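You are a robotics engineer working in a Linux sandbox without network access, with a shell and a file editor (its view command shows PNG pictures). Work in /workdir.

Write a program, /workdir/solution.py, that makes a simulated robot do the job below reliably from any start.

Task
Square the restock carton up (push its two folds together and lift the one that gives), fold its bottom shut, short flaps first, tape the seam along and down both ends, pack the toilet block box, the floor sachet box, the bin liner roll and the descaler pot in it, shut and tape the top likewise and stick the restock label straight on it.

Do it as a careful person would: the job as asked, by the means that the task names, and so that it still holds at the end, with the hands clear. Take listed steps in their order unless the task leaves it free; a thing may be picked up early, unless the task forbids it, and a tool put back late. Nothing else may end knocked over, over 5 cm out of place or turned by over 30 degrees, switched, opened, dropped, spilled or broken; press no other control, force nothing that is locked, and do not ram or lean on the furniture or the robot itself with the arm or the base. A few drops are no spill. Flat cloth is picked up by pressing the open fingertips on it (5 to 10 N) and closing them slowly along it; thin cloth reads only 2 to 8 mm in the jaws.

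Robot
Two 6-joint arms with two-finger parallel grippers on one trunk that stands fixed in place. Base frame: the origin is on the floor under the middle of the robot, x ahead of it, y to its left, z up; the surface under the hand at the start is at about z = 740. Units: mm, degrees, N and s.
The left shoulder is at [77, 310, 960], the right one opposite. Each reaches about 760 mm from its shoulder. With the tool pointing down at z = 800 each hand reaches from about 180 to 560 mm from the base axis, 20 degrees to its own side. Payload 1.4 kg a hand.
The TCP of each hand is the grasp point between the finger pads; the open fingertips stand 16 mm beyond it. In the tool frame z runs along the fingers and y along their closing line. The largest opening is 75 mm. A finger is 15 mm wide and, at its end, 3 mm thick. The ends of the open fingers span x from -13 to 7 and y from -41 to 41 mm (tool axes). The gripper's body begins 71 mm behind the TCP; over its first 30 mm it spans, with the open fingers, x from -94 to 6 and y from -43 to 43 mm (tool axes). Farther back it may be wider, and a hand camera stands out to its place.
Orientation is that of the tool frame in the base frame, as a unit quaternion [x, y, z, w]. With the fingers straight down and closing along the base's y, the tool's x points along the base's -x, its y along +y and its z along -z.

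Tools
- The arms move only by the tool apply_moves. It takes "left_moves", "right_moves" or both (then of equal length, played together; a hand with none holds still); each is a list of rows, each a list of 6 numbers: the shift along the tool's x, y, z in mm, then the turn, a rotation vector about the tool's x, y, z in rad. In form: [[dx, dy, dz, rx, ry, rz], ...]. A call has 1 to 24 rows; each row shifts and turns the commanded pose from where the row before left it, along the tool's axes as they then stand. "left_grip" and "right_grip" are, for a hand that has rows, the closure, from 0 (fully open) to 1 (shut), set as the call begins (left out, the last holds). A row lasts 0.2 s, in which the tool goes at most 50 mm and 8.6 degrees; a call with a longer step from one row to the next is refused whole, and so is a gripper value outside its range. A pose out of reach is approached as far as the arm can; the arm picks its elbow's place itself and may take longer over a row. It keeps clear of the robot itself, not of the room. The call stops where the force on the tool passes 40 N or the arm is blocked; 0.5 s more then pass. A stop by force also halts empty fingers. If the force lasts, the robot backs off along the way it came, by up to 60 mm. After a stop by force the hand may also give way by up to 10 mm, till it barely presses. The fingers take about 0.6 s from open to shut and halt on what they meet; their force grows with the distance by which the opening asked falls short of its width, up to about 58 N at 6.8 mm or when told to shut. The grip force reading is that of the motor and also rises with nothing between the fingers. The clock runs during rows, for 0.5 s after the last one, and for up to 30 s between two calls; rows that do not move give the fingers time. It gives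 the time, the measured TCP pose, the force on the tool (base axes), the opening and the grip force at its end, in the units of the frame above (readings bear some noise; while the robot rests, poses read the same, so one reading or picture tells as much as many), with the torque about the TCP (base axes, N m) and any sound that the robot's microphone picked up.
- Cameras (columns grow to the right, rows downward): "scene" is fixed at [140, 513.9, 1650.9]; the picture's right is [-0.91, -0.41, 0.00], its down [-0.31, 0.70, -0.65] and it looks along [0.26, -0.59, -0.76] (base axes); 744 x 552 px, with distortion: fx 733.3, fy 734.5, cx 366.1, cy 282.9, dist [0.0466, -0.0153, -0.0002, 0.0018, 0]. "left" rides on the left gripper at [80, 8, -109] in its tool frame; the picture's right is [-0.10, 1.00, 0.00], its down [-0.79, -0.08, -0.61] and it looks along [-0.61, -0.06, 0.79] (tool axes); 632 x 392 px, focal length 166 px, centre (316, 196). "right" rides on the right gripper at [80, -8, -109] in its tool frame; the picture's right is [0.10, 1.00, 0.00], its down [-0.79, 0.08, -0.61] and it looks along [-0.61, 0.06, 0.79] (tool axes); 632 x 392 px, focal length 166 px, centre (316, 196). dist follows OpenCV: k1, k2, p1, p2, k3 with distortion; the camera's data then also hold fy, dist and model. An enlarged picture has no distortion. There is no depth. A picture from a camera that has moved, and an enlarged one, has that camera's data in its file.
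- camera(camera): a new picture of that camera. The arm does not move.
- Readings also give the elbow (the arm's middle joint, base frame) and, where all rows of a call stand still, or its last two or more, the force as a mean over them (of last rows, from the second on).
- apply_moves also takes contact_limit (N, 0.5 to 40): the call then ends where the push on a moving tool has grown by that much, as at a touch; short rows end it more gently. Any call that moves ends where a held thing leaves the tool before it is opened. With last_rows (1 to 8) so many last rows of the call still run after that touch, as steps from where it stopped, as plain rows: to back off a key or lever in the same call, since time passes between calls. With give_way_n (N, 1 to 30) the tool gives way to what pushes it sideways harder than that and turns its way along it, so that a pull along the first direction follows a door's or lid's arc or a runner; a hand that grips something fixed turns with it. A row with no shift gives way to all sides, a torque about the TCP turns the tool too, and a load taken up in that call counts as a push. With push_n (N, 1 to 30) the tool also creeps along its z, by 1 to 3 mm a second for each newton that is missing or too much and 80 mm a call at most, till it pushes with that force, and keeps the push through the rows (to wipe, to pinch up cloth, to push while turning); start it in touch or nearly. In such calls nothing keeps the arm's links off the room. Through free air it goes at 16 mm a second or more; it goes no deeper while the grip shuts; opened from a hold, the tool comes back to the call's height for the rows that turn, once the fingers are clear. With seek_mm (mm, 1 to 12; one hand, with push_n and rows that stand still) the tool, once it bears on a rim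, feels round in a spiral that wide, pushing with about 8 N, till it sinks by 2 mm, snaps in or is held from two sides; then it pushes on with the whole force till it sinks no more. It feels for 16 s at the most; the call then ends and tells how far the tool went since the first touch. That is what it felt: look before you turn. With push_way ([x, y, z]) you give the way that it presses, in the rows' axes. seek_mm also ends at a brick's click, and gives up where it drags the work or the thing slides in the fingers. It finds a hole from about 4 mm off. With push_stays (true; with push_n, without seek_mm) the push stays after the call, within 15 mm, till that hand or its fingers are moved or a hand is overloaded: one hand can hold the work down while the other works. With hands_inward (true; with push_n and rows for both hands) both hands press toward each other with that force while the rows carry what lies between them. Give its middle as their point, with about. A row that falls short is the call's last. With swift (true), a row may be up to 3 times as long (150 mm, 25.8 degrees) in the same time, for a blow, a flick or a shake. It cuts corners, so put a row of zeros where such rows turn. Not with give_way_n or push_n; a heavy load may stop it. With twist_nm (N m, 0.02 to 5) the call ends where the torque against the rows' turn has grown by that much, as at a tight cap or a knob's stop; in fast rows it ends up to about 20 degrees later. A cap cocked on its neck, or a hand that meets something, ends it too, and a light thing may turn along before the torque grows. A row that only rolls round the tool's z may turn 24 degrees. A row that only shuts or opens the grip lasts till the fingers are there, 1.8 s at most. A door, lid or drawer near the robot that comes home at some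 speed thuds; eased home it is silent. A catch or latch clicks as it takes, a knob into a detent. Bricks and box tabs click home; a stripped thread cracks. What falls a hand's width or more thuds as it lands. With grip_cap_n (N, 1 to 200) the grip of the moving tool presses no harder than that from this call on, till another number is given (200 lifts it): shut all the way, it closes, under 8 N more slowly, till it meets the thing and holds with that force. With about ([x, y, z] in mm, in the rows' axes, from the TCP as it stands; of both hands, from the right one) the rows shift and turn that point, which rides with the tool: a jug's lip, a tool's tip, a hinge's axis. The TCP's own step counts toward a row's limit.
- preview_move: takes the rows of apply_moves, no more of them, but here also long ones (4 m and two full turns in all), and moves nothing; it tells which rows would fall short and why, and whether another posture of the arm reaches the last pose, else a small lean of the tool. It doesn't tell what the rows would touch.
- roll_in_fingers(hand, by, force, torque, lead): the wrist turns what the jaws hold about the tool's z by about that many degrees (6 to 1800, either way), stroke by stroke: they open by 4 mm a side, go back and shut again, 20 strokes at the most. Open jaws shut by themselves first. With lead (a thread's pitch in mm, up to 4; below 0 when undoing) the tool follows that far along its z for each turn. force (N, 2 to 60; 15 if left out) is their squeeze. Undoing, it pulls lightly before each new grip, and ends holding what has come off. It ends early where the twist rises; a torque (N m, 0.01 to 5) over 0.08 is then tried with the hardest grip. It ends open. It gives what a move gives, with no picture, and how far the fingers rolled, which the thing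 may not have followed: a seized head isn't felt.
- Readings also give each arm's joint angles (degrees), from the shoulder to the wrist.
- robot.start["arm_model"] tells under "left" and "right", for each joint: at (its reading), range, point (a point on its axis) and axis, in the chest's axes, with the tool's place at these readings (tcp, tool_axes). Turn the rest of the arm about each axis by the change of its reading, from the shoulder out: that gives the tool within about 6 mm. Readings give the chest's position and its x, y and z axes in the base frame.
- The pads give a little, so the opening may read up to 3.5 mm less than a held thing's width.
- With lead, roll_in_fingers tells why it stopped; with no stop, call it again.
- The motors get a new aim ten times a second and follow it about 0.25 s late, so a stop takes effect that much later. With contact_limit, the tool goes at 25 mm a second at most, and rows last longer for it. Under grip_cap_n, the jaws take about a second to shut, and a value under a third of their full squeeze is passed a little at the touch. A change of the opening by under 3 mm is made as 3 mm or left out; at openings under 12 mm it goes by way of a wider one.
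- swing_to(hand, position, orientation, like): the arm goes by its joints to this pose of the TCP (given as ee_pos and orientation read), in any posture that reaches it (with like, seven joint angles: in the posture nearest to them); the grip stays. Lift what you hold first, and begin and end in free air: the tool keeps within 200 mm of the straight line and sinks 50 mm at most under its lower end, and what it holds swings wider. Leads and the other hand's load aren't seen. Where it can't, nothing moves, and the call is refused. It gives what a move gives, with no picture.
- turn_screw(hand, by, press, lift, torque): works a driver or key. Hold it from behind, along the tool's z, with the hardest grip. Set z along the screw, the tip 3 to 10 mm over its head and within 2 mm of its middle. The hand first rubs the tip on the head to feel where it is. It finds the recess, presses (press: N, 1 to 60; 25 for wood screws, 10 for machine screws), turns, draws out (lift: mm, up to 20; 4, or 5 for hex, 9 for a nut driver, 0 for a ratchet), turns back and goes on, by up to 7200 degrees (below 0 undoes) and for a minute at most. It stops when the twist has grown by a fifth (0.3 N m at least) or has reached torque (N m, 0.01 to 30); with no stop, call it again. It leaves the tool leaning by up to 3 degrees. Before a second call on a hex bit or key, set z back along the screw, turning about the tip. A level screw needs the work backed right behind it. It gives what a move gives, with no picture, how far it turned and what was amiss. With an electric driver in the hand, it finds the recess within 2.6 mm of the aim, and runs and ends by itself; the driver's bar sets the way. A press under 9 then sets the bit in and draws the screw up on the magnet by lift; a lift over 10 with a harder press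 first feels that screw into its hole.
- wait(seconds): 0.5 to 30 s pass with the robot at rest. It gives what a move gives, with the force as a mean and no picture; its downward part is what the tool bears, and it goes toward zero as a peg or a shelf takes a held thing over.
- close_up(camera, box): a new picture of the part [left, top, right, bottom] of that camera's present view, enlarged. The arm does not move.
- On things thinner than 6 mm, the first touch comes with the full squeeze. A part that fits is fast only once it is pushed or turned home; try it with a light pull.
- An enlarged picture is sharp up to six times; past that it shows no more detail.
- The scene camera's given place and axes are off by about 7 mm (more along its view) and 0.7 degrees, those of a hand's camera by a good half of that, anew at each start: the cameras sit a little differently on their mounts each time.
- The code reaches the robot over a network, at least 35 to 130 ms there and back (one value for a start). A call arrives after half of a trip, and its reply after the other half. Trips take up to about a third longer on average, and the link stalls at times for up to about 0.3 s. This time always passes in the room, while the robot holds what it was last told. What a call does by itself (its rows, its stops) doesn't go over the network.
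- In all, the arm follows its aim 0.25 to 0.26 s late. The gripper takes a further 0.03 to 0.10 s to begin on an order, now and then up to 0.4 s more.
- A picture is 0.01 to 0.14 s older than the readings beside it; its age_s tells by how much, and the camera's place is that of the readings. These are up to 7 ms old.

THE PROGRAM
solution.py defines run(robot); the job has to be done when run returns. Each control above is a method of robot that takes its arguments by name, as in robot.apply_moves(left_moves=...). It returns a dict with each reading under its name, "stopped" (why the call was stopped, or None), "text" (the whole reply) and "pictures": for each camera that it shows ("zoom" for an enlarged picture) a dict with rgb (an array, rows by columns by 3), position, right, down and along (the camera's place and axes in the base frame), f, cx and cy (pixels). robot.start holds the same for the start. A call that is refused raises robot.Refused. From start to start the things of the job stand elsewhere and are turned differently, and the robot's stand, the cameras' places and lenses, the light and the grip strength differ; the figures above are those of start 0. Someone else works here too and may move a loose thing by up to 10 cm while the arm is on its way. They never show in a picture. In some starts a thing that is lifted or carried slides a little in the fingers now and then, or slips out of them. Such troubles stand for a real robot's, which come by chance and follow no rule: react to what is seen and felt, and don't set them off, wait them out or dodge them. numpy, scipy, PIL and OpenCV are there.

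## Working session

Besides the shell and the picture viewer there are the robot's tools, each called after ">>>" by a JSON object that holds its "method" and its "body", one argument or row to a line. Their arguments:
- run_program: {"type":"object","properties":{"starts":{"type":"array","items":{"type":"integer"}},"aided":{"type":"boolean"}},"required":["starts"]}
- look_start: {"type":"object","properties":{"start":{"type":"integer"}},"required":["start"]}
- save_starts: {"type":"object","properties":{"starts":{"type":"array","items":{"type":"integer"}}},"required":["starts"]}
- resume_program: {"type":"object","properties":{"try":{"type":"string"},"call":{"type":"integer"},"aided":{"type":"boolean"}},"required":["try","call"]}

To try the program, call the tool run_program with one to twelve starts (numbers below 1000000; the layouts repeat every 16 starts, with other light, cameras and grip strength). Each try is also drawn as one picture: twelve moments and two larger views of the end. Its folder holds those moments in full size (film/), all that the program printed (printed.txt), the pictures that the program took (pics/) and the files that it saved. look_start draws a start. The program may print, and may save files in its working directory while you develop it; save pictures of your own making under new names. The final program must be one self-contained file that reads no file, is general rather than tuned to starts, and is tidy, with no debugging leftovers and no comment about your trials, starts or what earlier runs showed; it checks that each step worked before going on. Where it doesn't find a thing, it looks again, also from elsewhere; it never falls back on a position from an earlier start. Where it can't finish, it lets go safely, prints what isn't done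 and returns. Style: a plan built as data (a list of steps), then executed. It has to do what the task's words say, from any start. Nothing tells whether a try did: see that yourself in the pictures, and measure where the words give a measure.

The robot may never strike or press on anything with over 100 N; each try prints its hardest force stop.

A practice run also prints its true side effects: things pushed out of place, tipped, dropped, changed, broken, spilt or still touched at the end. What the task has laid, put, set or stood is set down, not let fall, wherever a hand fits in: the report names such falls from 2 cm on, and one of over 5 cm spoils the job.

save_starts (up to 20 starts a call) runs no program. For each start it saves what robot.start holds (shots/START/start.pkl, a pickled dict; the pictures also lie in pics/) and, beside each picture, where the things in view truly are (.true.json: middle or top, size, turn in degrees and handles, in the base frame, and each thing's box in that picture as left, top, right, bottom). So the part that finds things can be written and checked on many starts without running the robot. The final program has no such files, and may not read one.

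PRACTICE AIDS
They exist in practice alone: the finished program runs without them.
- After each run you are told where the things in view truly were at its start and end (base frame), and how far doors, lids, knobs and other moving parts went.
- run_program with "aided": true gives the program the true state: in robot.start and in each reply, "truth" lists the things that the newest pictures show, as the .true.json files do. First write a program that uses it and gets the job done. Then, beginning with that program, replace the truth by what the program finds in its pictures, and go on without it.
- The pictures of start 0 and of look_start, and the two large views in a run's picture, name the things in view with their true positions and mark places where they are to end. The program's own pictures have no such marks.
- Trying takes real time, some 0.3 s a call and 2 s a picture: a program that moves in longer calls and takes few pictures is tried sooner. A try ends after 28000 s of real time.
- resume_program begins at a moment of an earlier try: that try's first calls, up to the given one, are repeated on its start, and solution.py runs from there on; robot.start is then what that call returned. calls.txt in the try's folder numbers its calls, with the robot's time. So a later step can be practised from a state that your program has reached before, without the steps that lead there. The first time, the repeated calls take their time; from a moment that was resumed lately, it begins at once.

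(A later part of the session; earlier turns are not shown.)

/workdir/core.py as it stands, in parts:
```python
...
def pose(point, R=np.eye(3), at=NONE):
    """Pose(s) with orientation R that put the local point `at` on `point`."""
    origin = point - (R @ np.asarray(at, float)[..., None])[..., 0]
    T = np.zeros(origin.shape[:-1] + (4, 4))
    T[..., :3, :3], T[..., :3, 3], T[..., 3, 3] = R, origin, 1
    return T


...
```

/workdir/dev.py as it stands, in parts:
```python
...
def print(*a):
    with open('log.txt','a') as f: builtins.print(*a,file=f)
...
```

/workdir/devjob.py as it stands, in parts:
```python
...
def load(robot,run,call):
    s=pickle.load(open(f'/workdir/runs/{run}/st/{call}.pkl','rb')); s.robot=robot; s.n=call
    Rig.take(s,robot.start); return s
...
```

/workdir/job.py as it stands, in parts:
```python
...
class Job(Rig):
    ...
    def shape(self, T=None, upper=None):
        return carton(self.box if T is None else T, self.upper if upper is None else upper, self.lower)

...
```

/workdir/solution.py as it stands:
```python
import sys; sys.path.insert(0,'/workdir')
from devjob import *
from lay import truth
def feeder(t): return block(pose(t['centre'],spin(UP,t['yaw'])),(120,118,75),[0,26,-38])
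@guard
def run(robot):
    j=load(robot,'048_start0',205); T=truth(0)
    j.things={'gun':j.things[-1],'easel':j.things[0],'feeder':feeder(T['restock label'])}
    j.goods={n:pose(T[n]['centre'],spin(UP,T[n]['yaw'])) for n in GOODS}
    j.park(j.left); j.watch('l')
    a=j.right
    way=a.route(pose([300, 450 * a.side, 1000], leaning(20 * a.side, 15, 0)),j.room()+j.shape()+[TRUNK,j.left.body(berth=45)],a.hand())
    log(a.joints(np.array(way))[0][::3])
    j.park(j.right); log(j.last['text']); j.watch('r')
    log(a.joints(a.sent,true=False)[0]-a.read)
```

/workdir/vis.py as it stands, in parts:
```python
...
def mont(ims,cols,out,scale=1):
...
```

View /workdir/v/a.png

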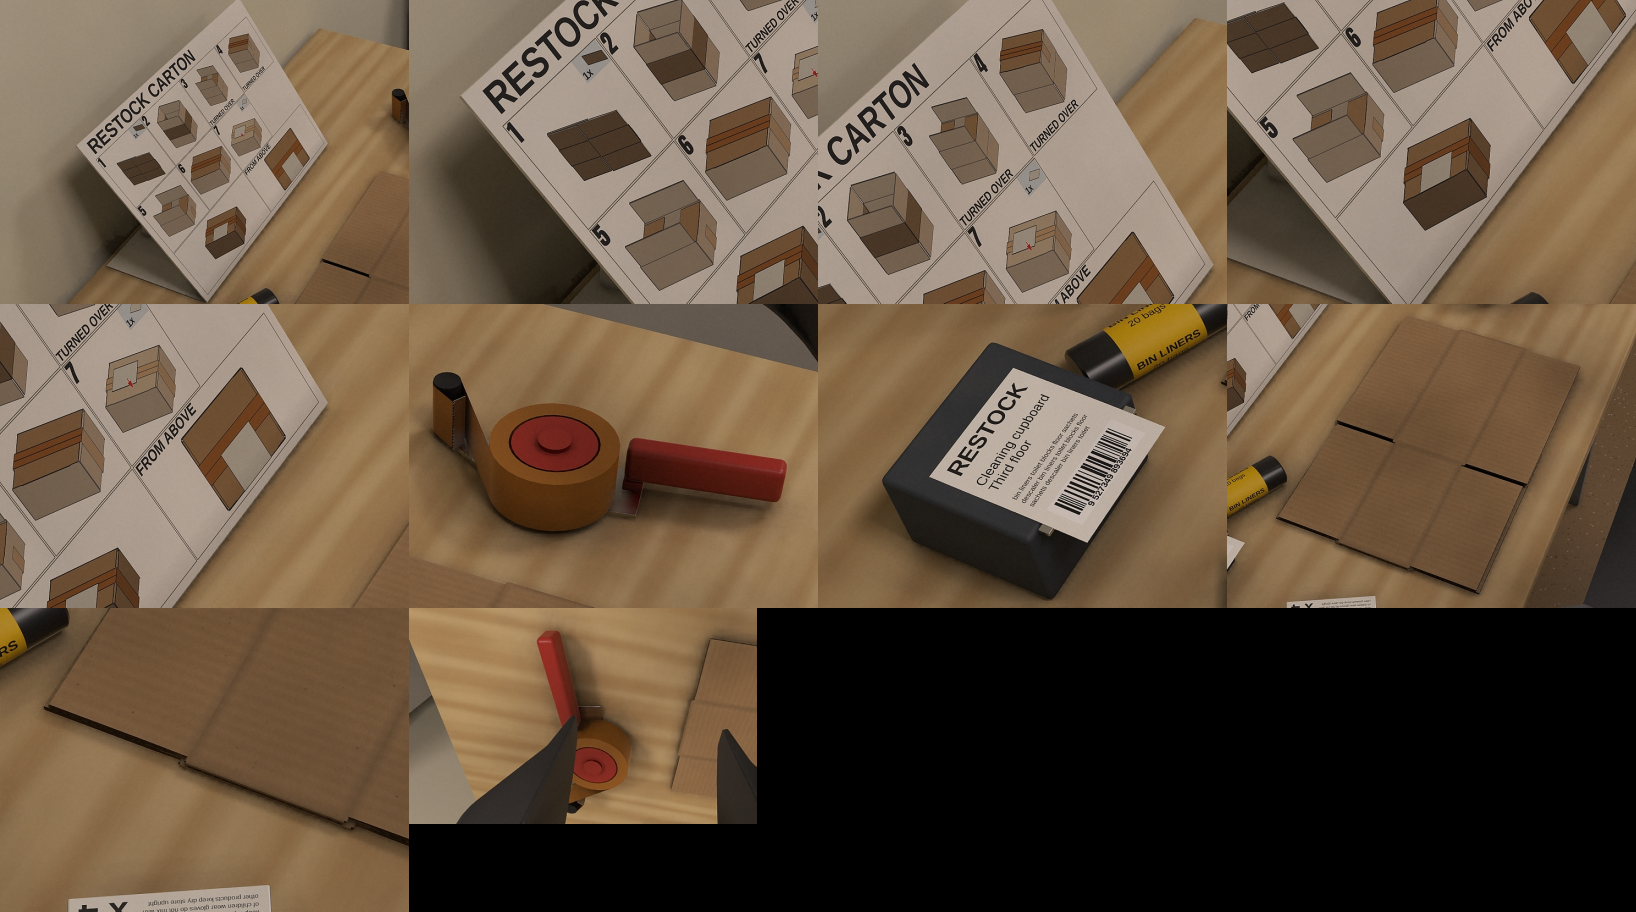

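```bash
cd /workdir && cat fit2.py; echo ------; cat pba.py; echo -----; cat sfm.py; echo ----; cat runs/006_start16/solution.py; ls runs/006_start16 runs/006_start16/pics | tr '\n' ' '
```

```text
from fit1 import *
for s in sys.argv[1:]:
    D,obs,X=pickle.load(open(f'runs/{s}/tracks.pkl','rb')); Rf,cf,Xf,S,sd=pickle.load(open(f'runs/{s}/true.pkl','rb'))
    for h in SIDE:
      I=[i for i,d in enumerate(D) if d[0]==h and (obs[:,0]==i).sum()>300 and i!=48]
      T=np.array([D[i][2] for i in I]); q=ik(h,T)[0]; t=gtorque(h,q); Rc=np.array([D[i][3] for i in I]); cc=np.array([D[i][4] for i in I])
      Rm=Rot.from_matrix(T[:,:3,:3].transpose(0,2,1)@Rc).mean().as_matrix(); cm=np.einsum('nji,nj->ni',T[:,:3,:3],cc-T[:,:3,3]).mean(0); B=np.array([60,300*SIDE[h],960])
      for model in ["Bb"]:
        def res(a,out=False):
            qq=q+a[:6]*[0,1,1,1,1,1]+('g' in model)*a[18:24]*(t-t.mean(0))+('b' in model)*a[24:30]*np.tanh(t/.1)*[0,0,0,1,1,0]+('s' in model)*a[30:36]*(q-q.mean(0))/57.3
            G=np.zeros((6,6)); G[[1,2,3,5],2]=a[36:40]*('L' in model)
            R1,p1,_,_=fkv(h,qq,G); Rw=Rot.from_rotvec(np.radians(a[15:18])).as_matrix()
            Rp=Rw@R1@Rot.from_rotvec(np.radians(a[9:12])).as_matrix()@Rm; cp=(p1+R1@(cm+a[6:9])-B)@Rw.T+B+a[12:15]
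            o=np.hstack([cp-cf[I],np.degrees(Rot.from_matrix(Rp@Rf[I].transpose(0,2,1)).as_rotvec())])
            return o if out else np.r_[(o/[.5,.5,.5,.07,.07,.07]).ravel(),a/np.r_[[5]*6,[3]*3,[.3]*3,[30]*3,[.01,.01,4],[.3]*6,[.3]*6,[1]*6,[4]*4]]
        r=least_squares(res,np.zeros(40),loss='soft_l1',f_scale=2,max_nfev=25); e=res(r.x,True); a=r.x
        print(s[4:],h[0],model,'rms',np.sqrt((e**2).mean(0)), *(['off',a[1:6].round(2),'cam',a[6:12].round(2),'base',a[12:18].round(2),'b',a[27:29]] if model=='Bb' else ['g',a[19:23]] if model=='Bbg' else ['L',a[36:]] if model=='BbL' else ['s',a[30:36]] if model=='Bbs' else []))
------
from fit1 import *
def mount(h):
    k=SIDE[h]; r=unit([-.098*k,.995,0]); a=unit([-.605,-.06*k,.794]); a=unit(a-r*(a@r)); return np.array([80,8.*k,-109]),np.column_stack([r,np.cross(a,r),a])
def solve(s,keep=None):
    D,obs,X=pickle.load(open(f'runs/{s}/tracks.pkl','rb')); K=len(D); obs=obs[obs[:,0]!=48]
    if keep is not None: obs=obs[np.isin(obs[:,0],keep)]; u,n=np.unique(obs[:,1],return_inverse=True); obs[:,1]=n; X=X[u.astype(int)]
    idx={h:[i for i,d in enumerate(D) if d[0]==h] for h in SIDE}; M={}
    for h,I in idx.items():
        T=np.array([D[i][2] for i in I]); q=ik(h,T)[0]; Rm=Rot.from_matrix(T[:,:3,:3].transpose(0,2,1)@np.array([D[i][3] for i in I])).mean().as_matrix(); cm=np.einsum('nji,nj->ni',T[:,:3,:3],np.array([D[i][4] for i in I])-T[:,:3,3]).mean(0)
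        M[h]=q,Rm,cm,np.tanh(gtorque(h,q)/.1)
        if keep is None: print(cm,Rm.T.round(4).tolist())
    def cf(p):
        R=np.array([d[3] for d in D]); c=np.array([d[4] for d in D])
        R[0]=Rot.from_rotvec(np.radians(p[3:6])).as_matrix()@R[0]; c[0]=c[0]+p[:3]
        for n,h in enumerate(SIDE):
            a=p[6+n*18:]; q,Rm,cm,t=M[h]; R1,p1,_,_=fkv(h,q+a[:6]+a[12:18]*t*[0,0,0,1,1,0])
            R[idx[h]]=R1@Rot.from_rotvec(np.radians(a[9:12])).as_matrix()@Rm; c[idx[h]]=p1+R1@(cm+a[6:9])
        return R,c
    sig=np.r_[[8]*3,[.7]*3,([4]*6+[3]*3+[.3]*3+[.3]*6)*2]
    p,X,S,e,sd=ba(cf,np.zeros(42),sig,obs,X)
    print('scene',p[:6]); print(p[6:].reshape(2,18))
    lab=X[(abs(X[:,0]-595)<50)&(abs(X[:,1]-115)<40)&(abs(X[:,2]-815)<15)]; tb=X[(abs(X[:,0]-415)<30)&(abs(X[:,1]-100)<20)&(abs(X[:,2]-780)<10)]
    print('label z',np.median(lab[:,2]),'box z',np.median(tb[:,2]))
    return p,cf(p),X
if __name__=='__main__':
    for s in sys.argv[1:]:
        p,(R,c),X=solve(s); pickle.dump((p,R,c,X),open(f'runs/{s}/par.pkl','wb'))
        data,_=pickle.load(open(f'runs/{s}/calib.pkl','rb')); ims=[]
        for k,j,z in ((2,0,815),(3,0,751),(5,5,815),(5,5,751)):
            pic=dict(data[k][3],position=c[j],right=R[j][:,0],down=R[j][:,1],along=R[j][:,2]); res=.8
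            im=np.ascontiguousarray(ortho(pic,250,690,-450 if z<800 else 0,200 if z>800 else 20,z,res)); y1=200 if z>800 else 20
            for (x0,x1,y0,ya) in ([(538,652,69.5,160.5)] if z>800 else [(369.5,470.5,-425,-15)]): cv2.rectangle(im,(int((y1-y0)/res),int((690-x0)/res)),(int((y1-ya)/res),int((690-x1)/res)),(0,255,255),1)
            ims.append(im)
        Image.fromarray(np.hstack(ims)).save(f'v/{s}.png')
-----
import sys,time
from vis import *
from kin import *
from scipy.optimize import least_squares
import scipy.sparse as sp
np.set_printoptions(precision=2,suppress=True,linewidth=200)
def rays(p,uv):
    x=(uv[:,0]-p['cx'])/p['f']; y=(uv[:,1]-p['cy'])/p.get('fy',p['f'])
    return np.stack([x,y,np.ones_like(x)],-1)
def camR(p):
    U,_,V=np.linalg.svd(np.column_stack([p['right'],p['down'],p['along']])); return U@V
def grip_mask(p):
    h,w=p['rgb'].shape[:2]
    u,v=np.meshgrid(np.arange(w),np.arange(h))
    U=(u-p['cx'])/p['f']*166+316; V=(v-p['cy'])/p['f']*166+196
    g=cv2.cvtColor(p['rgb'],cv2.COLOR_RGB2GRAY)
    m=((abs(U-316)<135)&(V>160)&(cv2.blur(g,(3,3))<70)).astype(np.uint8)
    n,l=cv2.connectedComponents(m)
    keep=np.unique(l[(V>min(270,V.max()-3))&(m>0)])
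    m=np.isin(l,keep)&(m>0)|((abs(U-316)<125)&(V>285))
    return cv2.dilate(m.astype(np.uint8),np.ones((9,9),np.uint8))==0
sift=cv2.SIFT_create(contrastThreshold=.02)
def feats(p,O,A,B,na,nb,res,hand):
    X=O+res*(np.arange(na)[None,:,None]*A+np.arange(nb)[:,None,None]*B)
    uv=np.nan_to_num(proj(p,X),nan=-10).astype(np.float32)
    g=cv2.cvtColor(p['rgb'],cv2.COLOR_RGB2GRAY)
    m=grip_mask(p).astype(np.uint8) if hand else np.ones_like(g)
    im=cv2.remap(g,uv[...,0],uv[...,1],cv2.INTER_CUBIC); m=cv2.erode(cv2.remap(m,uv[...,0],uv[...,1],cv2.INTER_NEAREST),np.ones((9,9),np.uint8))
    k,d=sift.detectAndCompute(im,m)
    if not k: return np.zeros((0,2)),np.zeros((0,3)),np.zeros((0,128),np.float32)
    pt=np.array([a.pt for a in k]); W=O+res*(pt[:,:1]*A+pt[:,1:]*B)
    d=np.sqrt(d/d.sum(1,keepdims=True))
    return proj(p,W),W,d.astype(np.float32)
def build(path):
    data,truth=pickle.load(open(path,'rb'))
    views=[]
    planes=[(np.array([850,400,770.]),np.array([0,-1,0.]),np.array([-1,0,0.]),900,500,1.2),(np.array([900,50,1080.]),np.array([0,-1,0.]),unit([-.55,0,-.83]),560,400,1.2)]
    for k,x in enumerate(data):
        if k==0: continue
        for p in (x[3],x[4]):
            if p is None: continue
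            views.append(dict(k=k if x[0]!='scene' else 0,p=p,F=[feats(p,*pl,x[0]!='scene') for pl in planes]))
    par={}
    def find(a):
        while par.setdefault(a,a)!=a: par[a]=par[par[a]]; a=par[a]
        return a
    for i,a in enumerate(views):
        for j,b in enumerate(views[:i]):
            for n in range(2):
                (ua,Wa,da),(ub,Wb,db)=a['F'][n],b['F'][n]
                if len(da)<5 or len(db)<5: continue
                S=da@db.T; S[np.linalg.norm(Wa[:,None]-Wb[None],axis=-1)>160]=0
                o=np.argsort(-S,1)[:,:2]; r=np.arange(len(S)); d=np.sqrt(np.maximum(2-2*S[r[:,None],o],0))
                ok=(d[:,0]<.72*d[:,1])&(S.argmax(0)[o[:,0]]==r)
                ia,ib=r[ok],o[ok,0]
                while len(ia)>=7:
                    H,m=cv2.findHomography(ua[ia],ub[ib],cv2.RANSAC,2.)
                    if H is None or m.sum()<7: break
                    m=m.ravel()>0
                    for x,y in zip(ia[m],ib[m]): par[find((i,n,x))]=find((j,n,y))
                    ia,ib=ia[~m],ib[~m]
    tr={}
    for a in list(par): tr.setdefault(find(a),[]).append(a)
    obs=[];X=[]
    for t in tr.values():
        if len({views[i]['k'] for i,_,_ in t})<4: continue
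        for i,n,x in t:
            p=views[i]['p']; obs.append((views[i]['k'],len(X),*rays(p,views[i]['F'][n][0][x:x+1])[0,:2],p['f']))
        X.append(np.median([views[i]['F'][n][1][x] for i,n,x in t],0))
    return [(x[0],x[1],x[2],camR(x[3]),x[3]['position'],x[5] if len(x)>5 else None) for x in data],np.array(obs),np.array(X)
if __name__=='__main__':
    for s in sys.argv[1:]:
        t=time.time(); r=build(f'runs/{s}/calib.pkl'); pickle.dump(r,open(f'runs/{s}/tracks.pkl','wb'))
        print(len(r[1]),len(r[2]),np.bincount(r[1][:,0].astype(int)),time.time()-t)
----
import sys; sys.path.insert(0,'/workdir')
from dev import *
def run(robot):
    g=Rig(robot); rng=np.random.default_rng(1); data=[]
    park={'left':fk('left',[-60,0,95,80,90,0]),'right':fk('right',[-60,0,95,80,90,0])}
    for h in SIDE: g.go(h,jpath(h,g.cmd[h],park[h]))
    data.append(('scene',None,None,g.cam('scene'),None))
    for X in ([700,-300,850],[450,100,760],[420,-220,750],[450,-560,760]): data.append(('scene',None,None,g.zoom_at('scene',X,560),None))
    for h in SIDE:
        k=0
        while k<26:
            q=np.array([rng.uniform(-10,65),rng.uniform(-10,70),rng.uniform(30,130),rng.uniform(0,85),rng.uniform(55,125),rng.uniform(-70,70)])
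            T=fk(h,q); p=T[:3,3]; cam=p+T[:3,:3]@[80,0,-109]; look=T[:3,:3]@[-.61,0,.79]
            if not(260<p[0]<500 and 890<p[2]<1050 and cam[2]>880 and cam[0]>230 and T[2,2]<-.3 and look[2]<-.15 and look[0]>.1): continue
            P=jpath(h,g.cmd[h],T)
            if min(t[2,3] for t in P)<880 or max(t[0,3] for t in P)>540: continue
            g.go(h,P+[T,T],step=45,turn=8); k+=1
            a=g.cam(h); b=g.zoom(h,[158,50,474,246])
            data.append((h,g.q[h].copy(),g.meas[h].copy(),a,b,ik(h,g.cmd[h])[0]))
        g.go(h,jpath(h,g.cmd[h],park[h]))
    pickle.dump((data,g.truth),open('calib.pkl','wb'))
runs/006_start16: calib.pkl calls.txt film film.png free.pkl par.pkl pics printed.txt solution.py tracks.pkl true.pkl  runs/006_start16/pics: 000_left.json 000_left.png 000_right.json 000_right.png 000_scene.json 000_scene.png 004_scene.json 004_scene.png 005_zoom.json 005_zoom.png 006_zoom.json 006_zoom.png 007_zoom.json 007_zoom.png 008_zoom.json 008_zoom.png 010_left.json 010_left.png 011_zoom.json 011_zoom.png 014_left.json 014_left.png 015_zoom.json 015_zoom.png 017_left.json 017_left.png 018_zoom.json 018_zoom.png 022_left.json 022_left.png 023_zoom.json 023_zoom.png 025_left.json 025_left.png 027_zoom.json 027_zoom.png 029_left.json 029_left.png 030_zoom.json 030_zoom.png 033_left.json 033_left.png 034_zoom.json 034_zoom.png 036_left.json 036_left.png 037_zoom.json 037_zoom.png 040_left.json 040_left.png 041_zoom.json 041_zoom.png 043_left.json 043_left.png 044_zoom.json 044_zoom.png 047_left.json 047_left.png 048_zoom.json 048_zoom.png 050_left.json 050_left.png 051_zoom.json 051_zoom.png 055_left.json 055_left.png 056_zoom.json 056_zoom.png 058_left.json 058_left.png 059_zoom.json 059_zoom.png 062_left.json 062_left.png 063_zoom.json 063_zoom.png 066_left.json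 066_left.png 067_zoom.json 067_zoom.png 070_left.json 070_left.png 071_zoom.json 071_zoom.png 073_left.json 073_left.png 074_zoom.json 074_zoom.png 077_left.json 077_left.png 078_zoom.json 078_zoom.png 080_left.json 080_left.png 081_zoom.json 081_zoom.png 084_left.json 084_left.png 085_zoom.json 085_zoom.png 087_left.json 087_left.png 088_zoom.json 088_zoom.png 091_left.json 091_left.png 092_zoom.json 092_zoom.png 094_left.json 094_left.png 095_zoom.json 095_zoom.png 098_left.json 098_left.png 099_zoom.json 099_zoom.png 103_left.json 103_left.png 104_zoom.json 104_zoom.png 109_right.json 109_right.png 110_zoom.json 110_zoom.png 112_right.json 112_right.png 113_zoom.json 113_zoom.png 116_right.json 116_right.png 117_zoom.json 117_zoom.png 119_right.json 119_right.png 120_zoom.json 120_zoom.png 124_right.json 124_right.png 125_zoom.json 125_zoom.png 127_right.json 127_right.png 128_zoom.json 128_zoom.png 131_right.json 131_right.png 132_zoom.json 132_zoom.png 134_right.json 134_right.png 135_zoom.json 135_zoom.png 137_right.json 137_right.png 138_zoom.json 138_zoom.png 141_right.json 141_right.png 142_zoom.json 142_zoom.png 144_right.json 144_right.png 145_zoom.json 145_zoom.png 149_right.json 149_right.png 150_zoom.json 150_zoom.png 152_right.json 152_right.png 153_zoom.json 153_zoom.png 157_right.json 157_right.png 158_zoom.json 158_zoom.png 160_right.json 160_right.png 161_zoom.json 161_zoom.png 163_right.json 163_right.png 164_zoom.json 164_zoom.png 167_right.json 167_right.png 168_zoom.json 168_zoom.png 170_right.json 170_right.png 171_zoom.json 171_zoom.png 173_right.json 173_right.png 174_zoom.json 174_zoom.png 177_right.json 177_right.png 178_zoom.json 178_zoom.png 181_right.json 181_right.png 182_zoom.json 182_zoom.png 184_right.json 184_right.png 185_zoom.json 185_zoom.png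 189_right.json 189_right.png 190_zoom.json 190_zoom.png 192_right.json 192_right.png 193_zoom.json 193_zoom.png 195_right.json 195_right.png 196_zoom.json 196_zoom.png 199_right.json 199_right.png 200_zoom.json 200_zoom.png 
```

```bash
cd /workdir && python3 - <<'P'
from vis import *
mont([f'shots/{s}/pics/000_scene.png' for s in range(16)],4,'v/a.png',.62)
P
```

```text
(no output)
```

View /workdir/v/a.png

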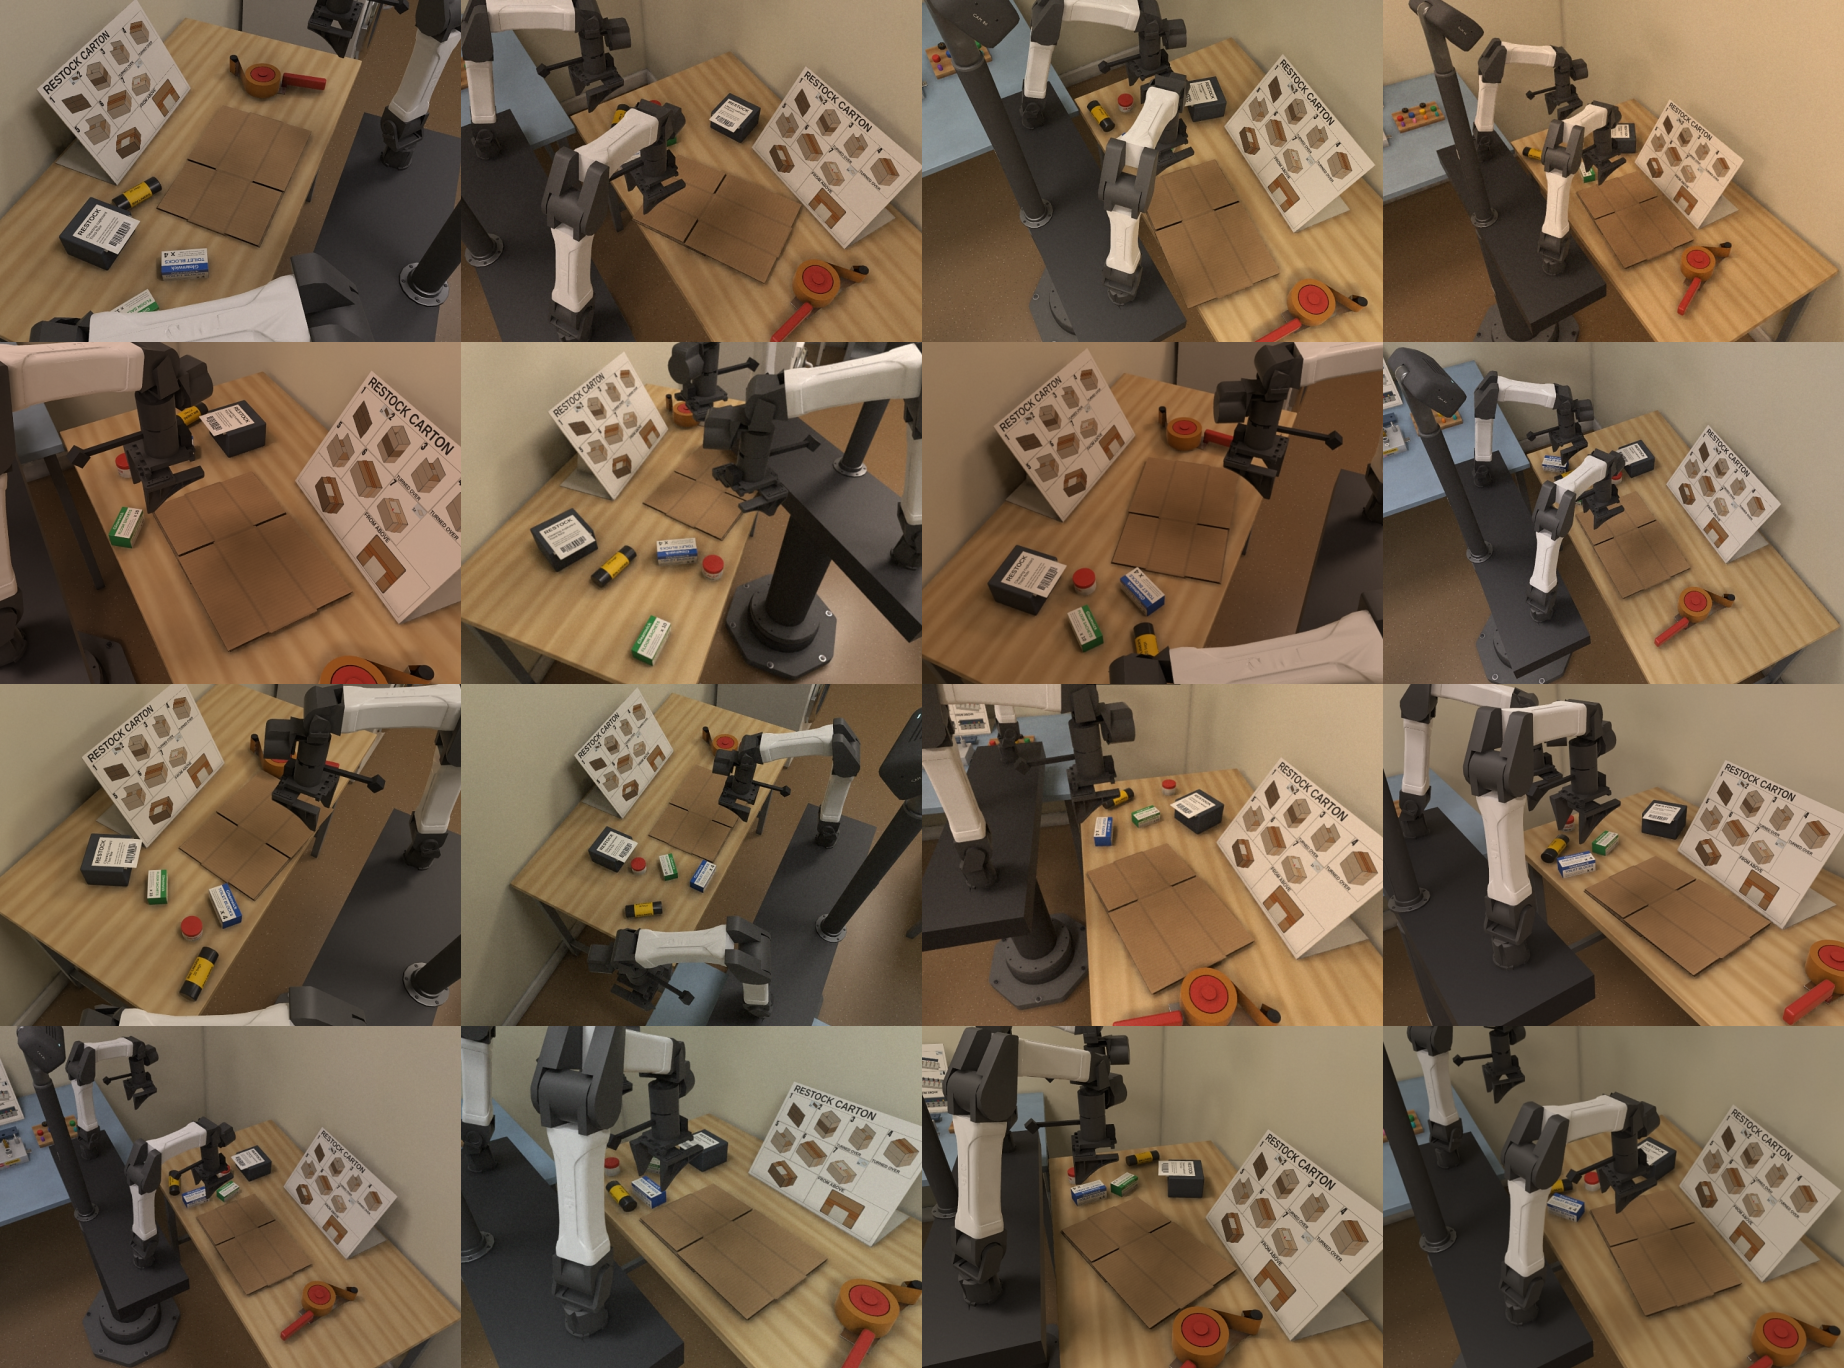

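```bash
cd /workdir && cat ba.py; echo ----; cat fit1.py | head -40; echo ---; cat align.py; python3 - <<'P'
import pickle,numpy as np
np.set_printoptions(precision=2,suppress=True,linewidth=200)
for s in ('006_start0','006_start16'):
    Rf,cf,Xf,S,sd=pickle.load(open(f'/workdir/runs/{s}/true.pkl','rb'))
    X=Xf[(Xf[:,2]<830)]; print(len(Xf),np.histogram(X[:,2],np.arange(730,822,3))[0])
    data,_=pickle.load(open(f'/workdir/runs/{s}/calib.pkl','rb')); p=data[6][3]; print({k:v for k,v in p.items() if k!='rgb'}); p=data[6][4]; print({k:v for k,v in p.items() if k!='rgb'},p['rgb'].shape)
    p=data[1][3]; print({k:v for k,v in p.items() if k!='rgb'},p['rgb'].shape)
P
python3 fit2.py 006_start0 006_start16
```

```text
from sfm import *
def ba(camfun,p0,sig,obs,X,iters=25,verbose=False):
    """camfun(p)->(R (K,3,3), c (K,3)); prior p~N(p0,sig)"""
    k=obs[:,0].astype(int); j=obs[:,1].astype(int); p=p0.copy(); X=X.copy(); X0=X.copy(); N=len(X); P=len(p)
    for it in range(iters):
        R,c=camfun(p); K=len(R); G=np.zeros((K,6,P))
        for i in range(P):
            d=p.copy(); e=sig[i]*1e-3; d[i]+=e; R2,c2=camfun(d)
            D=R2@R.transpose(0,2,1); G[:,:3,i]=(c2-c)/e; G[:,3:,i]=np.stack([D[:,2,1]-D[:,1,2],D[:,0,2]-D[:,2,0],D[:,1,0]-D[:,0,1]],-1)/2/e
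        V=X[j]-c[k]; Y=np.einsum('nji,nj->ni',R[k],V); z=np.maximum(Y[:,2],30)
        r=(Y[:,:2]/z[:,None]-obs[:,2:4])*obs[:,4:5]
        A=np.zeros((len(r),2,3)); A[:,0,0]=A[:,1,1]=1; A[:,:,2]=-Y[:,:2]/z[:,None]; A*=(obs[:,4]/z)[:,None,None]
        JX=A@R[k].transpose(0,2,1); JC=np.concatenate([-JX,np.cross(JX,V[:,None,:])],-1)
        e=np.linalg.norm(r,axis=1); s=max(.7,40*.6**it); w=1/(1+(e/s)**2)/max(s,.7)**2
        U=np.zeros((K,6,6)); np.add.at(U,k,w[:,None,None]*JC.transpose(0,2,1)@JC)
        Vv=np.tile(np.eye(3)/150**2,(N,1,1)); np.add.at(Vv,j,w[:,None,None]*JX.transpose(0,2,1)@JX)
        W=np.zeros((N,K,6,3)); np.add.at(W,(j,k),w[:,None,None]*JC.transpose(0,2,1)@JX)
        gc=np.zeros((K,6)); np.add.at(gc,k,w[:,None]*np.einsum('nij,ni->nj',JC,r))
        gx=(X-X0)/150**2*0; np.add.at(gx,j,w[:,None]*np.einsum('nij,ni->nj',JX,r))
        Vi=np.linalg.inv(Vv); W=W.reshape(N,6*K,3); WV=W@Vi
        S=-WV.transpose(1,0,2).reshape(6*K,-1)@W.transpose(1,0,2).reshape(6*K,-1).T
        for a in range(K): S[6*a:6*a+6,6*a:6*a+6]+=U[a]
        g=gc.ravel()-np.einsum('nij,nj->i',WV,gx); G=G.reshape(6*K,P)
        H=G.T@S@G+np.diag(1/sig**2)
        dp=-np.linalg.solve(H,G.T@g+(p-p0)/sig**2); p+=dp
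        X-=np.einsum('nij,nj->ni',Vi,gx+np.einsum('nij,i->nj',W,G@dp))
    print('median err',np.median(e).round(3),'inl',(e<1.5).mean().round(3))
    return p,X,S,e,np.sqrt(np.diag(np.linalg.inv(H)))
if __name__=='__main__':
  for s in sys.argv[1:]:
    D,obs,X=pickle.load(open(f'runs/{s}/tracks.pkl','rb'))
    R0=np.array([d[3] for d in D]); c0=np.array([d[4] for d in D]); K=len(D)
    def cf(p): p=p.reshape(K,6); return Rot.from_rotvec(p[:,3:]).as_matrix()@R0,c0+p[:,:3]
    p,X,S,e,sd=ba(cf,np.zeros(6*K),np.tile([15,15,15,.08,.08,.08],K),obs,X)
    R,c=cf(p); pickle.dump((R,c,X,S,sd),open(f'runs/{s}/free.pkl','wb'))
    for i in list(range(0,K,3)):
        if D[i][1] is None: continue
        Rt=D[i][2][:3,:3]; w=Rot.from_matrix(R[i]@R0[i].T).as_rotvec(); tcp=c[i]+R[i]@R0[i].T@(D[i][2][:3,3]-c0[i])
        print(i,D[i][0][0],D[i][1].round(),'dTCP',(tcp-D[i][2][:3,3]).round(1),'rot tool',np.degrees(Rt.T@w).round(1),'world',np.degrees(w).round(1))
----
from ba import *
def fkv(h,q,geo=None):
    """vectorised true fk; returns R,p and joint axes/points"""
    s=SIDE[h]; n=len(q); R=np.tile(np.eye(3),(n,1,1)); p=np.tile([60,300.*s,960],(n,1)); ax=[];pt=[]
    ang=np.radians(np.stack([-s*q[:,0],q[:,1],q[:,2]-A2,q[:,3]+A2,s*(q[:,4]-90),-s*q[:,5]],1))
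    axes=np.array([[0,0,1],[0,1,0],[0,1,0],[0,1,0],[-1,0,0],[0,0,1.]]); offs=np.array([[20,0,0],[0,0,L1],[0,0,L2],[0,0,L3],[0,0,0],[OX,0,L4]])
    for i in range(6):
        if geo is not None: R=R@Rot.from_rotvec(np.radians(geo[i,3:])).as_matrix()
        ax.append(R@axes[i]); pt.append(p)
        R=R@Rot.from_rotvec(ang[:,i:i+1]*axes[i]).as_matrix(); p=p+R@(offs[i]+(0 if geo is None else geo[i,:3]))
    return R,p,np.stack(ax,1),np.stack(pt,1)
def gtorque(h,q):
    R,p,ax,pt=fkv(h,q); ms=[(1.2,(pt[:,1]+pt[:,2])/2,1),(.9,(pt[:,2]+pt[:,3])/2,2),(.45,pt[:,4],3),(.9,pt[:,4]+R[:,:,2]*70,5)]
    return np.stack([sum(m*9.81*np.cross((c-pt[:,i])/1000,-UP)[:,None,:]@ax[:,i,:,None] for m,c,k in ms if k>=i)[:,0,0] for i in range(6)],1)
if __name__=='__main__':
  for s in sys.argv[1:]:
    D,obs,X=pickle.load(open(f'runs/{s}/tracks.pkl','rb')); Rf,cf,Xf,S,sd=pickle.load(open(f'runs/{s}/free.pkl','rb')); sd=sd.reshape(-1,6)
    idx={h:[i for i,d in enumerate(D) if d[0]==h and (obs[:,0]==i).sum()>200] for h in SIDE}
    for model in ['o','oc','ocg','ocgb','ocgs','ocgG','ocgbsG']:
        def res(p,out=False):
            o=[]; Rw=Rot.from_rotvec(np.radians(p[3:6])).as_matrix(); pr=[p[:3]/50,p[3:6]/5,p[6:7]/5]
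            for n,h in enumerate(SIDE):
                a=p[7+n*72:7+(n+1)*72]; I=idx[h]; q=np.array([D[i][1] for i in I]); qc=np.array([D[i][5] for i in I]); t=gtorque(h,q)
                R0,p0,_,_=fkv(h,q); Rc=np.array([D[i][3] for i in I]); cc=np.array([D[i][4] for i in I])
                Rm=Rot.from_matrix(R0.transpose(0,2,1)@Rc).mean().as_matrix(); cm=np.einsum('nji,nj->ni',R0,cc-p0).mean(0)
                qq=q+a[:6]+('g' in model)*a[12:18]*t+('b' in model)*a[18:24]*np.tanh(t/.1)+('s' in model)*a[24:30]*(q-q.mean(0))/57.3+('s' in model)*a[30:36]*np.tanh((qc-q)/.2)
                R1,p1,_,_=fkv(h,qq,a[36:].reshape(6,6)*('G' in model)); c=('c' in model)*a[6:12]
                Rp=Rw@R1@Rot.from_rotvec(np.radians(c[3:])).as_matrix()@Rm; cp=((p1+R1@(cm+c[:3]))-[400,0,800])@Rw.T*(1+p[6]/100)+[400,0,800]+p[:3]
                o.append(np.hstack([cp-cf[I],np.degrees(Rot.from_matrix(Rp@Rf[I].transpose(0,2,1)).as_rotvec())]))
                pr.append(a/np.r_[[5]*6,[4]*3,[.5]*3,[1]*6,[1]*6,[2]*6,[.5]*6,[3,3,3,1,1,1]*6])
            if out: return np.vstack(o)
            return np.r_[(np.vstack(o)/[1,1,1,.15,.15,.15]).ravel(),np.concatenate(pr)]
        r=least_squares(res,np.zeros(7+144),loss='soft_l1',f_scale=2,max_nfev=15); e=res(r.x,True)
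        print(s,model,'med',np.median(abs(e),0),'rms',np.sqrt((e**2).mean(0)),'world',r.x[:7])
        if model in('ocg','ocgb','ocgs'):
            for n in range(2): a=r.x[7+n*72:]; print('    off',a[:6],'cam',a[6:12],'g',a[12:18],*(['b',a[18:24]] if 'b' in model else ['s',a[24:36]] if 's' in model else []))
---
from fit1 import *
from scipy.ndimage import map_coordinates
def edgefit(pics,model,p0,sig,ranges=(14,7,4,3),n=12):
    p=np.array(p0,float); t=np.linspace(.12,.88,n)[None,:,None]
    pts=lambda p:(lambda S:(S[:,:1]+t*(S[:,1:]-S[:,:1])).reshape(-1,3))(model(p))
    for rg in ranges:
        S=model(p); X=pts(p); d=np.repeat(S[:,1]-S[:,0],n,0); d/=np.linalg.norm(d,axis=1)[:,None]; ob=[]
        for c in pics:
            uv=proj(c,X); tg=proj(c,X+d)-uv; sc=np.linalg.norm(tg,axis=1); nr=np.c_[-tg[:,1],tg[:,0]]/sc[:,None]; H,W=c['rgb'].shape[:2]
            ok=np.isfinite(sc)&(uv>8).all(1)&(uv<[W-8,H-8]).all(1)
            if not ok.any(): continue
            ok[ok]=c['mask'][uv[ok,1].astype(int),uv[ok,0].astype(int)]
            if not ok.any(): continue
            s=np.arange(-rg,rg+.1,.5); Q=(uv[ok,None]+s[None,:,None]*nr[ok,None]).astype(np.float32)
            pr=cv2.remap(c['f32'],Q[...,0],Q[...,1],cv2.INTER_LINEAR); gr=np.linalg.norm(pr[:,2:]-pr[:,:-2],axis=-1); k=gr.argmax(1)
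            ob.append((c,ok,uv[ok]+s[k+1][:,None]*nr[ok],nr[ok]))
        def res(x):
            X=pts(x); return np.r_[np.concatenate([np.nan_to_num(((proj(c,X[ok])-m)*nr).sum(1)) for c,ok,m,nr in ob]),(x-p0)/sig]
        r=least_squares(res,p,loss='cauchy',f_scale=max(.7,rg/4),x_scale=sig); p=r.x
    return p,np.median(abs(r.fun))
if __name__=='__main__':
  for s in sys.argv[1:]:
    data,_=pickle.load(open(f'runs/{s}/calib.pkl','rb')); R,c,X,S,sd=pickle.load(open(f'runs/{s}/free.pkl','rb')); pics=[]
    for k in range(5,len(data)):
        p=dict(data[k][4],position=c[k],right=R[k][:,0],down=R[k][:,1],along=R[k][:,2]); p['mask']=grip_mask(p); p['f32']=cv2.GaussianBlur(p['rgb'].astype(np.float32),(0,0),.8); pics.append(p)
    rect=lambda x0,x1,y0,y1,z:[[[x0,y0,z],[x1,y0,z]],[[x1,y0,z],[x1,y1,z]],[[x1,y1,z],[x0,y1,z]],[[x0,y1,z],[x0,y0,z]]]
    box=(np.array(rect(-50,50,-26,26,0))@rot(UP,28).T+[415,100,780]).tolist()
    M=np.array(rect(538,652,69.5,160.5,815)+box+[[[556,-188,753.5],[556,-422,753.5]],[[284,-188,753.5],[284,-422,753.5]],[[552,-18,749],[552,-182,752]],[[369,-425,752],[471,-425,752]]])
    O=np.array([450,0,780])
    f=lambda p,M=M:(M-O)@Rot.from_rotvec(np.radians(p[3:6])).as_matrix().T*(1+p[6]/100)+O+p[:3]
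    best=min((edgefit(pics,f,np.array([0,y,0,0,0,a,0.]),np.array([30,30,30,3,3,3,3.]),(10,6,4,3,2)) for y in(0,10) for a in (0,1.5)),key=lambda r:r[1]); print(best); p=best[0]
    Rw=Rot.from_rotvec(np.radians(p[3:6])).as_matrix(); R=Rw.T@R; c=(c-O-p[:3])@Rw/(1+p[6]/100)+O; X=(X-O-p[:3])@Rw/(1+p[6]/100)+O
    pickle.dump((R,c,X,S,sd),open(f'runs/{s}/true.pkl','wb'))
    D,_,_=pickle.load(open(f'runs/{s}/tracks.pkl','rb')); print('scene',c[0]-D[0][4],np.degrees(Rot.from_matrix(R[0]@D[0][3].T).as_rotvec()))
    for i in range(5,len(D),4):
        Rd=R[i]@D[i][3].T; tcp=c[i]+Rd@(D[i][2][:3,3]-D[i][4]); h=D[i][0]
        print(i,h[0],D[i][1].round(),'dTCP',(tcp-D[i][2][:3,3]).round(1),'w',np.degrees(Rot.from_matrix(Rd).as_rotvec()).round(1),'dq',(ik(h,pose(tcp,Rd@D[i][2][:3,:3]))[0]-D[i][1]).round(1))
2370 [  3  10  29  52  45  38  31  44  43  33  38  39  33  40  62  98 129  42  12  21  28  22  12  14  12  17  21  80 340  45]
{'position': array([400.1, 348.9, 998.3]), 'right': array([0.19, 0.96, 0.21]), 'down': array([ 0.67, -0.29,  0.69]), 'along': array([ 0.72,  0.01, -0.69]), 'f': 165.8, 'cx': 316.0, 'cy': 196.0, 'age_s': 0.021}
{'position': array([400.1, 348.9, 998.3]), 'right': array([0.19, 0.96, 0.21]), 'down': array([ 0.67, -0.29,  0.69]), 'along': array([ 0.72,  0.01, -0.69]), 'f': 331.6, 'cx': 316.0, 'cy': 292.0, 'age_s': 0.047} (392, 632, 3)
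{'position': array([ 140. ,  513.9, 1650.9]), 'right': array([-0.91, -0.41,  0.  ]), 'down': array([-0.31,  0.7 , -0.65]), 'along': array([ 0.26, -0.59, -0.76]), 'f': 1654.3, 'cx': 613.5, 'cy': 571.0, 'age_s': 0.088} (552, 744, 3)
2456 [  3  14  21  38  43  48  59  66  54  37  45  43  35  37  70 101 122  44  15  19  26  16   8  19  18  12  18  45 337  35]
{'position': array([399.7, 347.8, 998.1]), 'right': array([0.19, 0.96, 0.22]), 'down': array([ 0.67, -0.29,  0.68]), 'along': array([ 0.72,  0.01, -0.7 ]), 'f': 165.8, 'cx': 316.0, 'cy': 196.0, 'age_s': 0.035}
{'position': array([399.7, 347.8, 998.1]), 'right': array([0.19, 0.96, 0.22]), 'down': array([ 0.67, -0.29,  0.68]), 'along': array([ 0.72,  0.01, -0.7 ]), 'f': 331.6, 'cx': 316.0, 'cy': 292.0, 'age_s': 0.028} (392, 632, 3)
{'position': array([ 333.4, -816.1, 1391.7]), 'right': array([ 0.99, -0.16,  0.  ]), 'down': array([-0.1 , -0.61, -0.79]), 'along': array([ 0.12,  0.78, -0.61]), 'f': 1042.9, 'cx': 47.9, 'cy': 171.1, 'age_s': 0.064} (552, 744, 3)
start0 l Bb rms [0.41 0.72 0.68 0.16 0.14 0.16] off [ 0.22  0.61  1.64 -2.05 -4.78] cam [-2.4  -2.88 -3.77  0.15 -0.06  0.07] base [10.27 -1.01  3.16  0.01 -0.02  0.67] b [0.29 0.15]
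start0 r Bb rms [0.64 0.59 0.91 0.16 0.12 0.18] off [ 0.06 -0.46 -5.    0.35 -1.6 ] cam [  3.89  -0.34 -10.22  -0.    -0.41  -0.  ] base [-20.5    1.86   0.95   0.    -0.01   0.09] b [ 0.19 -0.24]
start16 l Bb rms [0.38 0.64 0.73 0.16 0.15 0.16] off [ 0.05  0.67  1.77 -2.1  -4.44] cam [ 5.12  0.45 -3.09  0.39 -0.28  0.01] base [10.33 -1.28  2.1   0.01 -0.02  0.69] b [0.22 0.16]
start16 r Bb rms [0.44 0.73 0.75 0.1  0.08 0.15] off [-0.03 -0.25 -5.08  0.37 -2.09] cam [-2.28  2.1  -2.01 -0.04  0.29 -0.05] base [-20.23   2.87   1.56   0.    -0.     0.01] b [ 0.13 -0.22]
```

```bash
cd /workdir && python3 - <<'P'
import pickle,numpy as np
from core import *
np.set_printoptions(precision=3,suppress=True,linewidth=200)
for s in range(16):
    d=pickle.load(open(f'shots/{s}/start.pkl','rb')); o=[]
    for h in ('left','right'):
        p=d['pictures'][h]; T=pose(d[h+'_ee_pos'],Rotation.from_quat(d[h+'_orientation']).as_matrix()); C=pose(p['position'],np.c_[p['right'],p['down'],p['along']])
        M=np.linalg.inv(T)@C; o+=[np.round(d[h+'_ee_pos']),M[:3,3].round(),M[:3,2].round(2),p['f'],p['rgb'].shape[:2],'dist' in p]
    p=d['pictures']['scene']; print(s,*o,np.round(p['position']),p['f'],p['rgb'].shape[:2])
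print(d.keys()); print(d['pictures']['left']['right'],d['left_orientation'],d['left_joint angles'])
P
```

```text
0 [ 267.  455. 1004.] [  80.    7. -110.] [-0.61 -0.06  0.79] 165.8 (392, 632) False [ 257. -467. 1012.] [  79.   -8. -109.] [-0.61  0.06  0.79] 165.8 (392, 632) False [ 140.  514. 1651.] 733.3 (552, 744)
1 [334. 211. 989.] [  81.    7. -110.] [-0.61 -0.06  0.79] 165.8 (392, 632) False [ 313. -116.  960.] [  79.   -9. -109.] [-0.61  0.06  0.79] 165.8 (392, 632) False [  95. -710. 1865.] 744.4 (552, 744)
2 [352. 178. 959.] [  81.    7. -110.] [-0.61 -0.06  0.79] 165.8 (392, 632) False [262. -72. 985.] [  79.   -9. -109.] [-0.61  0.06  0.79] 165.8 (392, 632) False [ -52. -656. 1959.] 744.4 (552, 744)
3 [357. 263. 959.] [  81.    8. -110.] [-0.61 -0.06  0.79] 165.8 (392, 632) False [ 315. -108.  959.] [  81.   -9. -109.] [-0.61  0.06  0.79] 165.8 (392, 632) False [ -240. -1103.  2009.] 744.4 (552, 744)
4 [ 262.  463. 1006.] [  80.    9. -110.] [-0.61 -0.06  0.79] 165.8 (392, 632) False [ 350. -180.  960.] [  82.   -8. -109.] [-0.61  0.06  0.79] 165.8 (392, 632) False [ 222. -759. 1513.] 744.4 (552, 744)
5 [320. 100. 960.] [  81.    7. -109.] [-0.61 -0.06  0.79] 165.8 (392, 632) False [ 294. -157. 1004.] [  79.   -7. -109.] [-0.61  0.06  0.79] 165.8 (392, 632) False [ 694.  559. 1489.] 584.0 (552, 744)
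6 [268. 454. 989.] [  80.    9. -110.] [-0.61 -0.06  0.79] 165.8 (392, 632) False [ 299. -146. 1007.] [  81.   -9. -109.] [-0.61  0.06  0.79] 165.8 (392, 632) False [ 235.  595. 1656.] 744.4 (552, 744)
7 [337. 206. 959.] [  80.    8. -110.] [-0.61 -0.06  0.79] 165.8 (392, 632) False [320. -99. 959.] [  79.   -9. -109.] [-0.61  0.06  0.79] 165.8 (392, 632) False [ -36. -948. 2186.] 744.4 (552, 744)
8 [278. 441. 958.] [  80.    8. -110.] [-0.61 -0.06  0.79] 165.8 (392, 632) False [ 291. -163. 1012.] [  81.   -7. -109.] [-0.61  0.06  0.79] 165.8 (392, 632) False [ 166.  442. 1682.] 655.6 (552, 744)
9 [291. 414. 956.] [  80.    8. -110.] [-0.61 -0.06  0.79] 165.8 (392, 632) False [ 316. -231.  959.] [  81.   -9. -109.] [-0.61  0.06  0.79] 165.8 (392, 632) False [  99.  618. 1991.] 654.0 (552, 744)
10 [301. 396. 957.] [  80.    7. -109.] [-0.61 -0.06  0.79] 165.8 (392, 632) False [ 302. -254.  996.] [  79.   -8. -109.] [-0.61  0.06  0.79] 165.8 (392, 632) False [ 358. -923. 1445.] 538.9 (552, 744)
11 [311. 118. 959.] [  81.    8. -110.] [-0.61 -0.06  0.79] 165.8 (392, 632) False [ 286. -173. 1005.] [  82.  -10. -108.] [-0.61  0.06  0.79] 165.8 (392, 632) False [-166. -949. 1505.] 744.4 (552, 744)
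12 [297. 405. 978.] [  80.    8. -110.] [-0.61 -0.06  0.79] 165.8 (392, 632) False [ 324. -220. 1004.] [  81.   -7. -109.] [-0.61  0.06  0.79] 165.8 (392, 632) False [ -118. -1213.  2134.] 744.4 (552, 744)
13 [ 308.  130. 1010.] [  80.    7. -110.] [-0.61 -0.06  0.79] 165.8 (392, 632) False [ 306. -136.  959.] [  79.   -7. -109.] [-0.61  0.06  0.79] 165.8 (392, 632) False [ -45. -708. 1403.] 598.1 (552, 744)
14 [327. 215. 984.] [  81.    7. -109.] [-0.61 -0.06  0.79] 165.8 (392, 632) False [268. -54. 959.] [  80.   -9. -109.] [-0.61  0.06  0.79] 165.8 (392, 632) False [ 253. -816. 1396.] 582.0 (552, 744)
15 [261. 466. 957.] [  80.    7. -110.] [-0.61 -0.06  0.79] 165.8 (392, 632) False [ 351. -178.  963.] [  80.   -7. -109.] [-0.61  0.06  0.79] 165.8 (392, 632) False [ -49. -895. 1707.] 744.4 (552, 744)
dict_keys(['stopped', 'text', 'time_s', 'left_ee_pos', 'left_orientation', 'left_contact_force', 'left_ft_torque', 'left_gripper_width', 'left_finger_force', 'left_joint angles', 'left_elbow', 'right_ee_pos', 'right_orientation', 'right_contact_force', 'right_ft_torque', 'right_gripper_width', 'right_finger_force', 'right_joint angles', 'right_elbow', 'chest position', 'chest axes', 'pictures', 'arm_model'])
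[0.096 0.995 0.011] [-0.001, 1.0, 0.006, -0.004] [-33.6, 5.4, 0.0, 104.3, 70.3, 90.8, -33.5]
```

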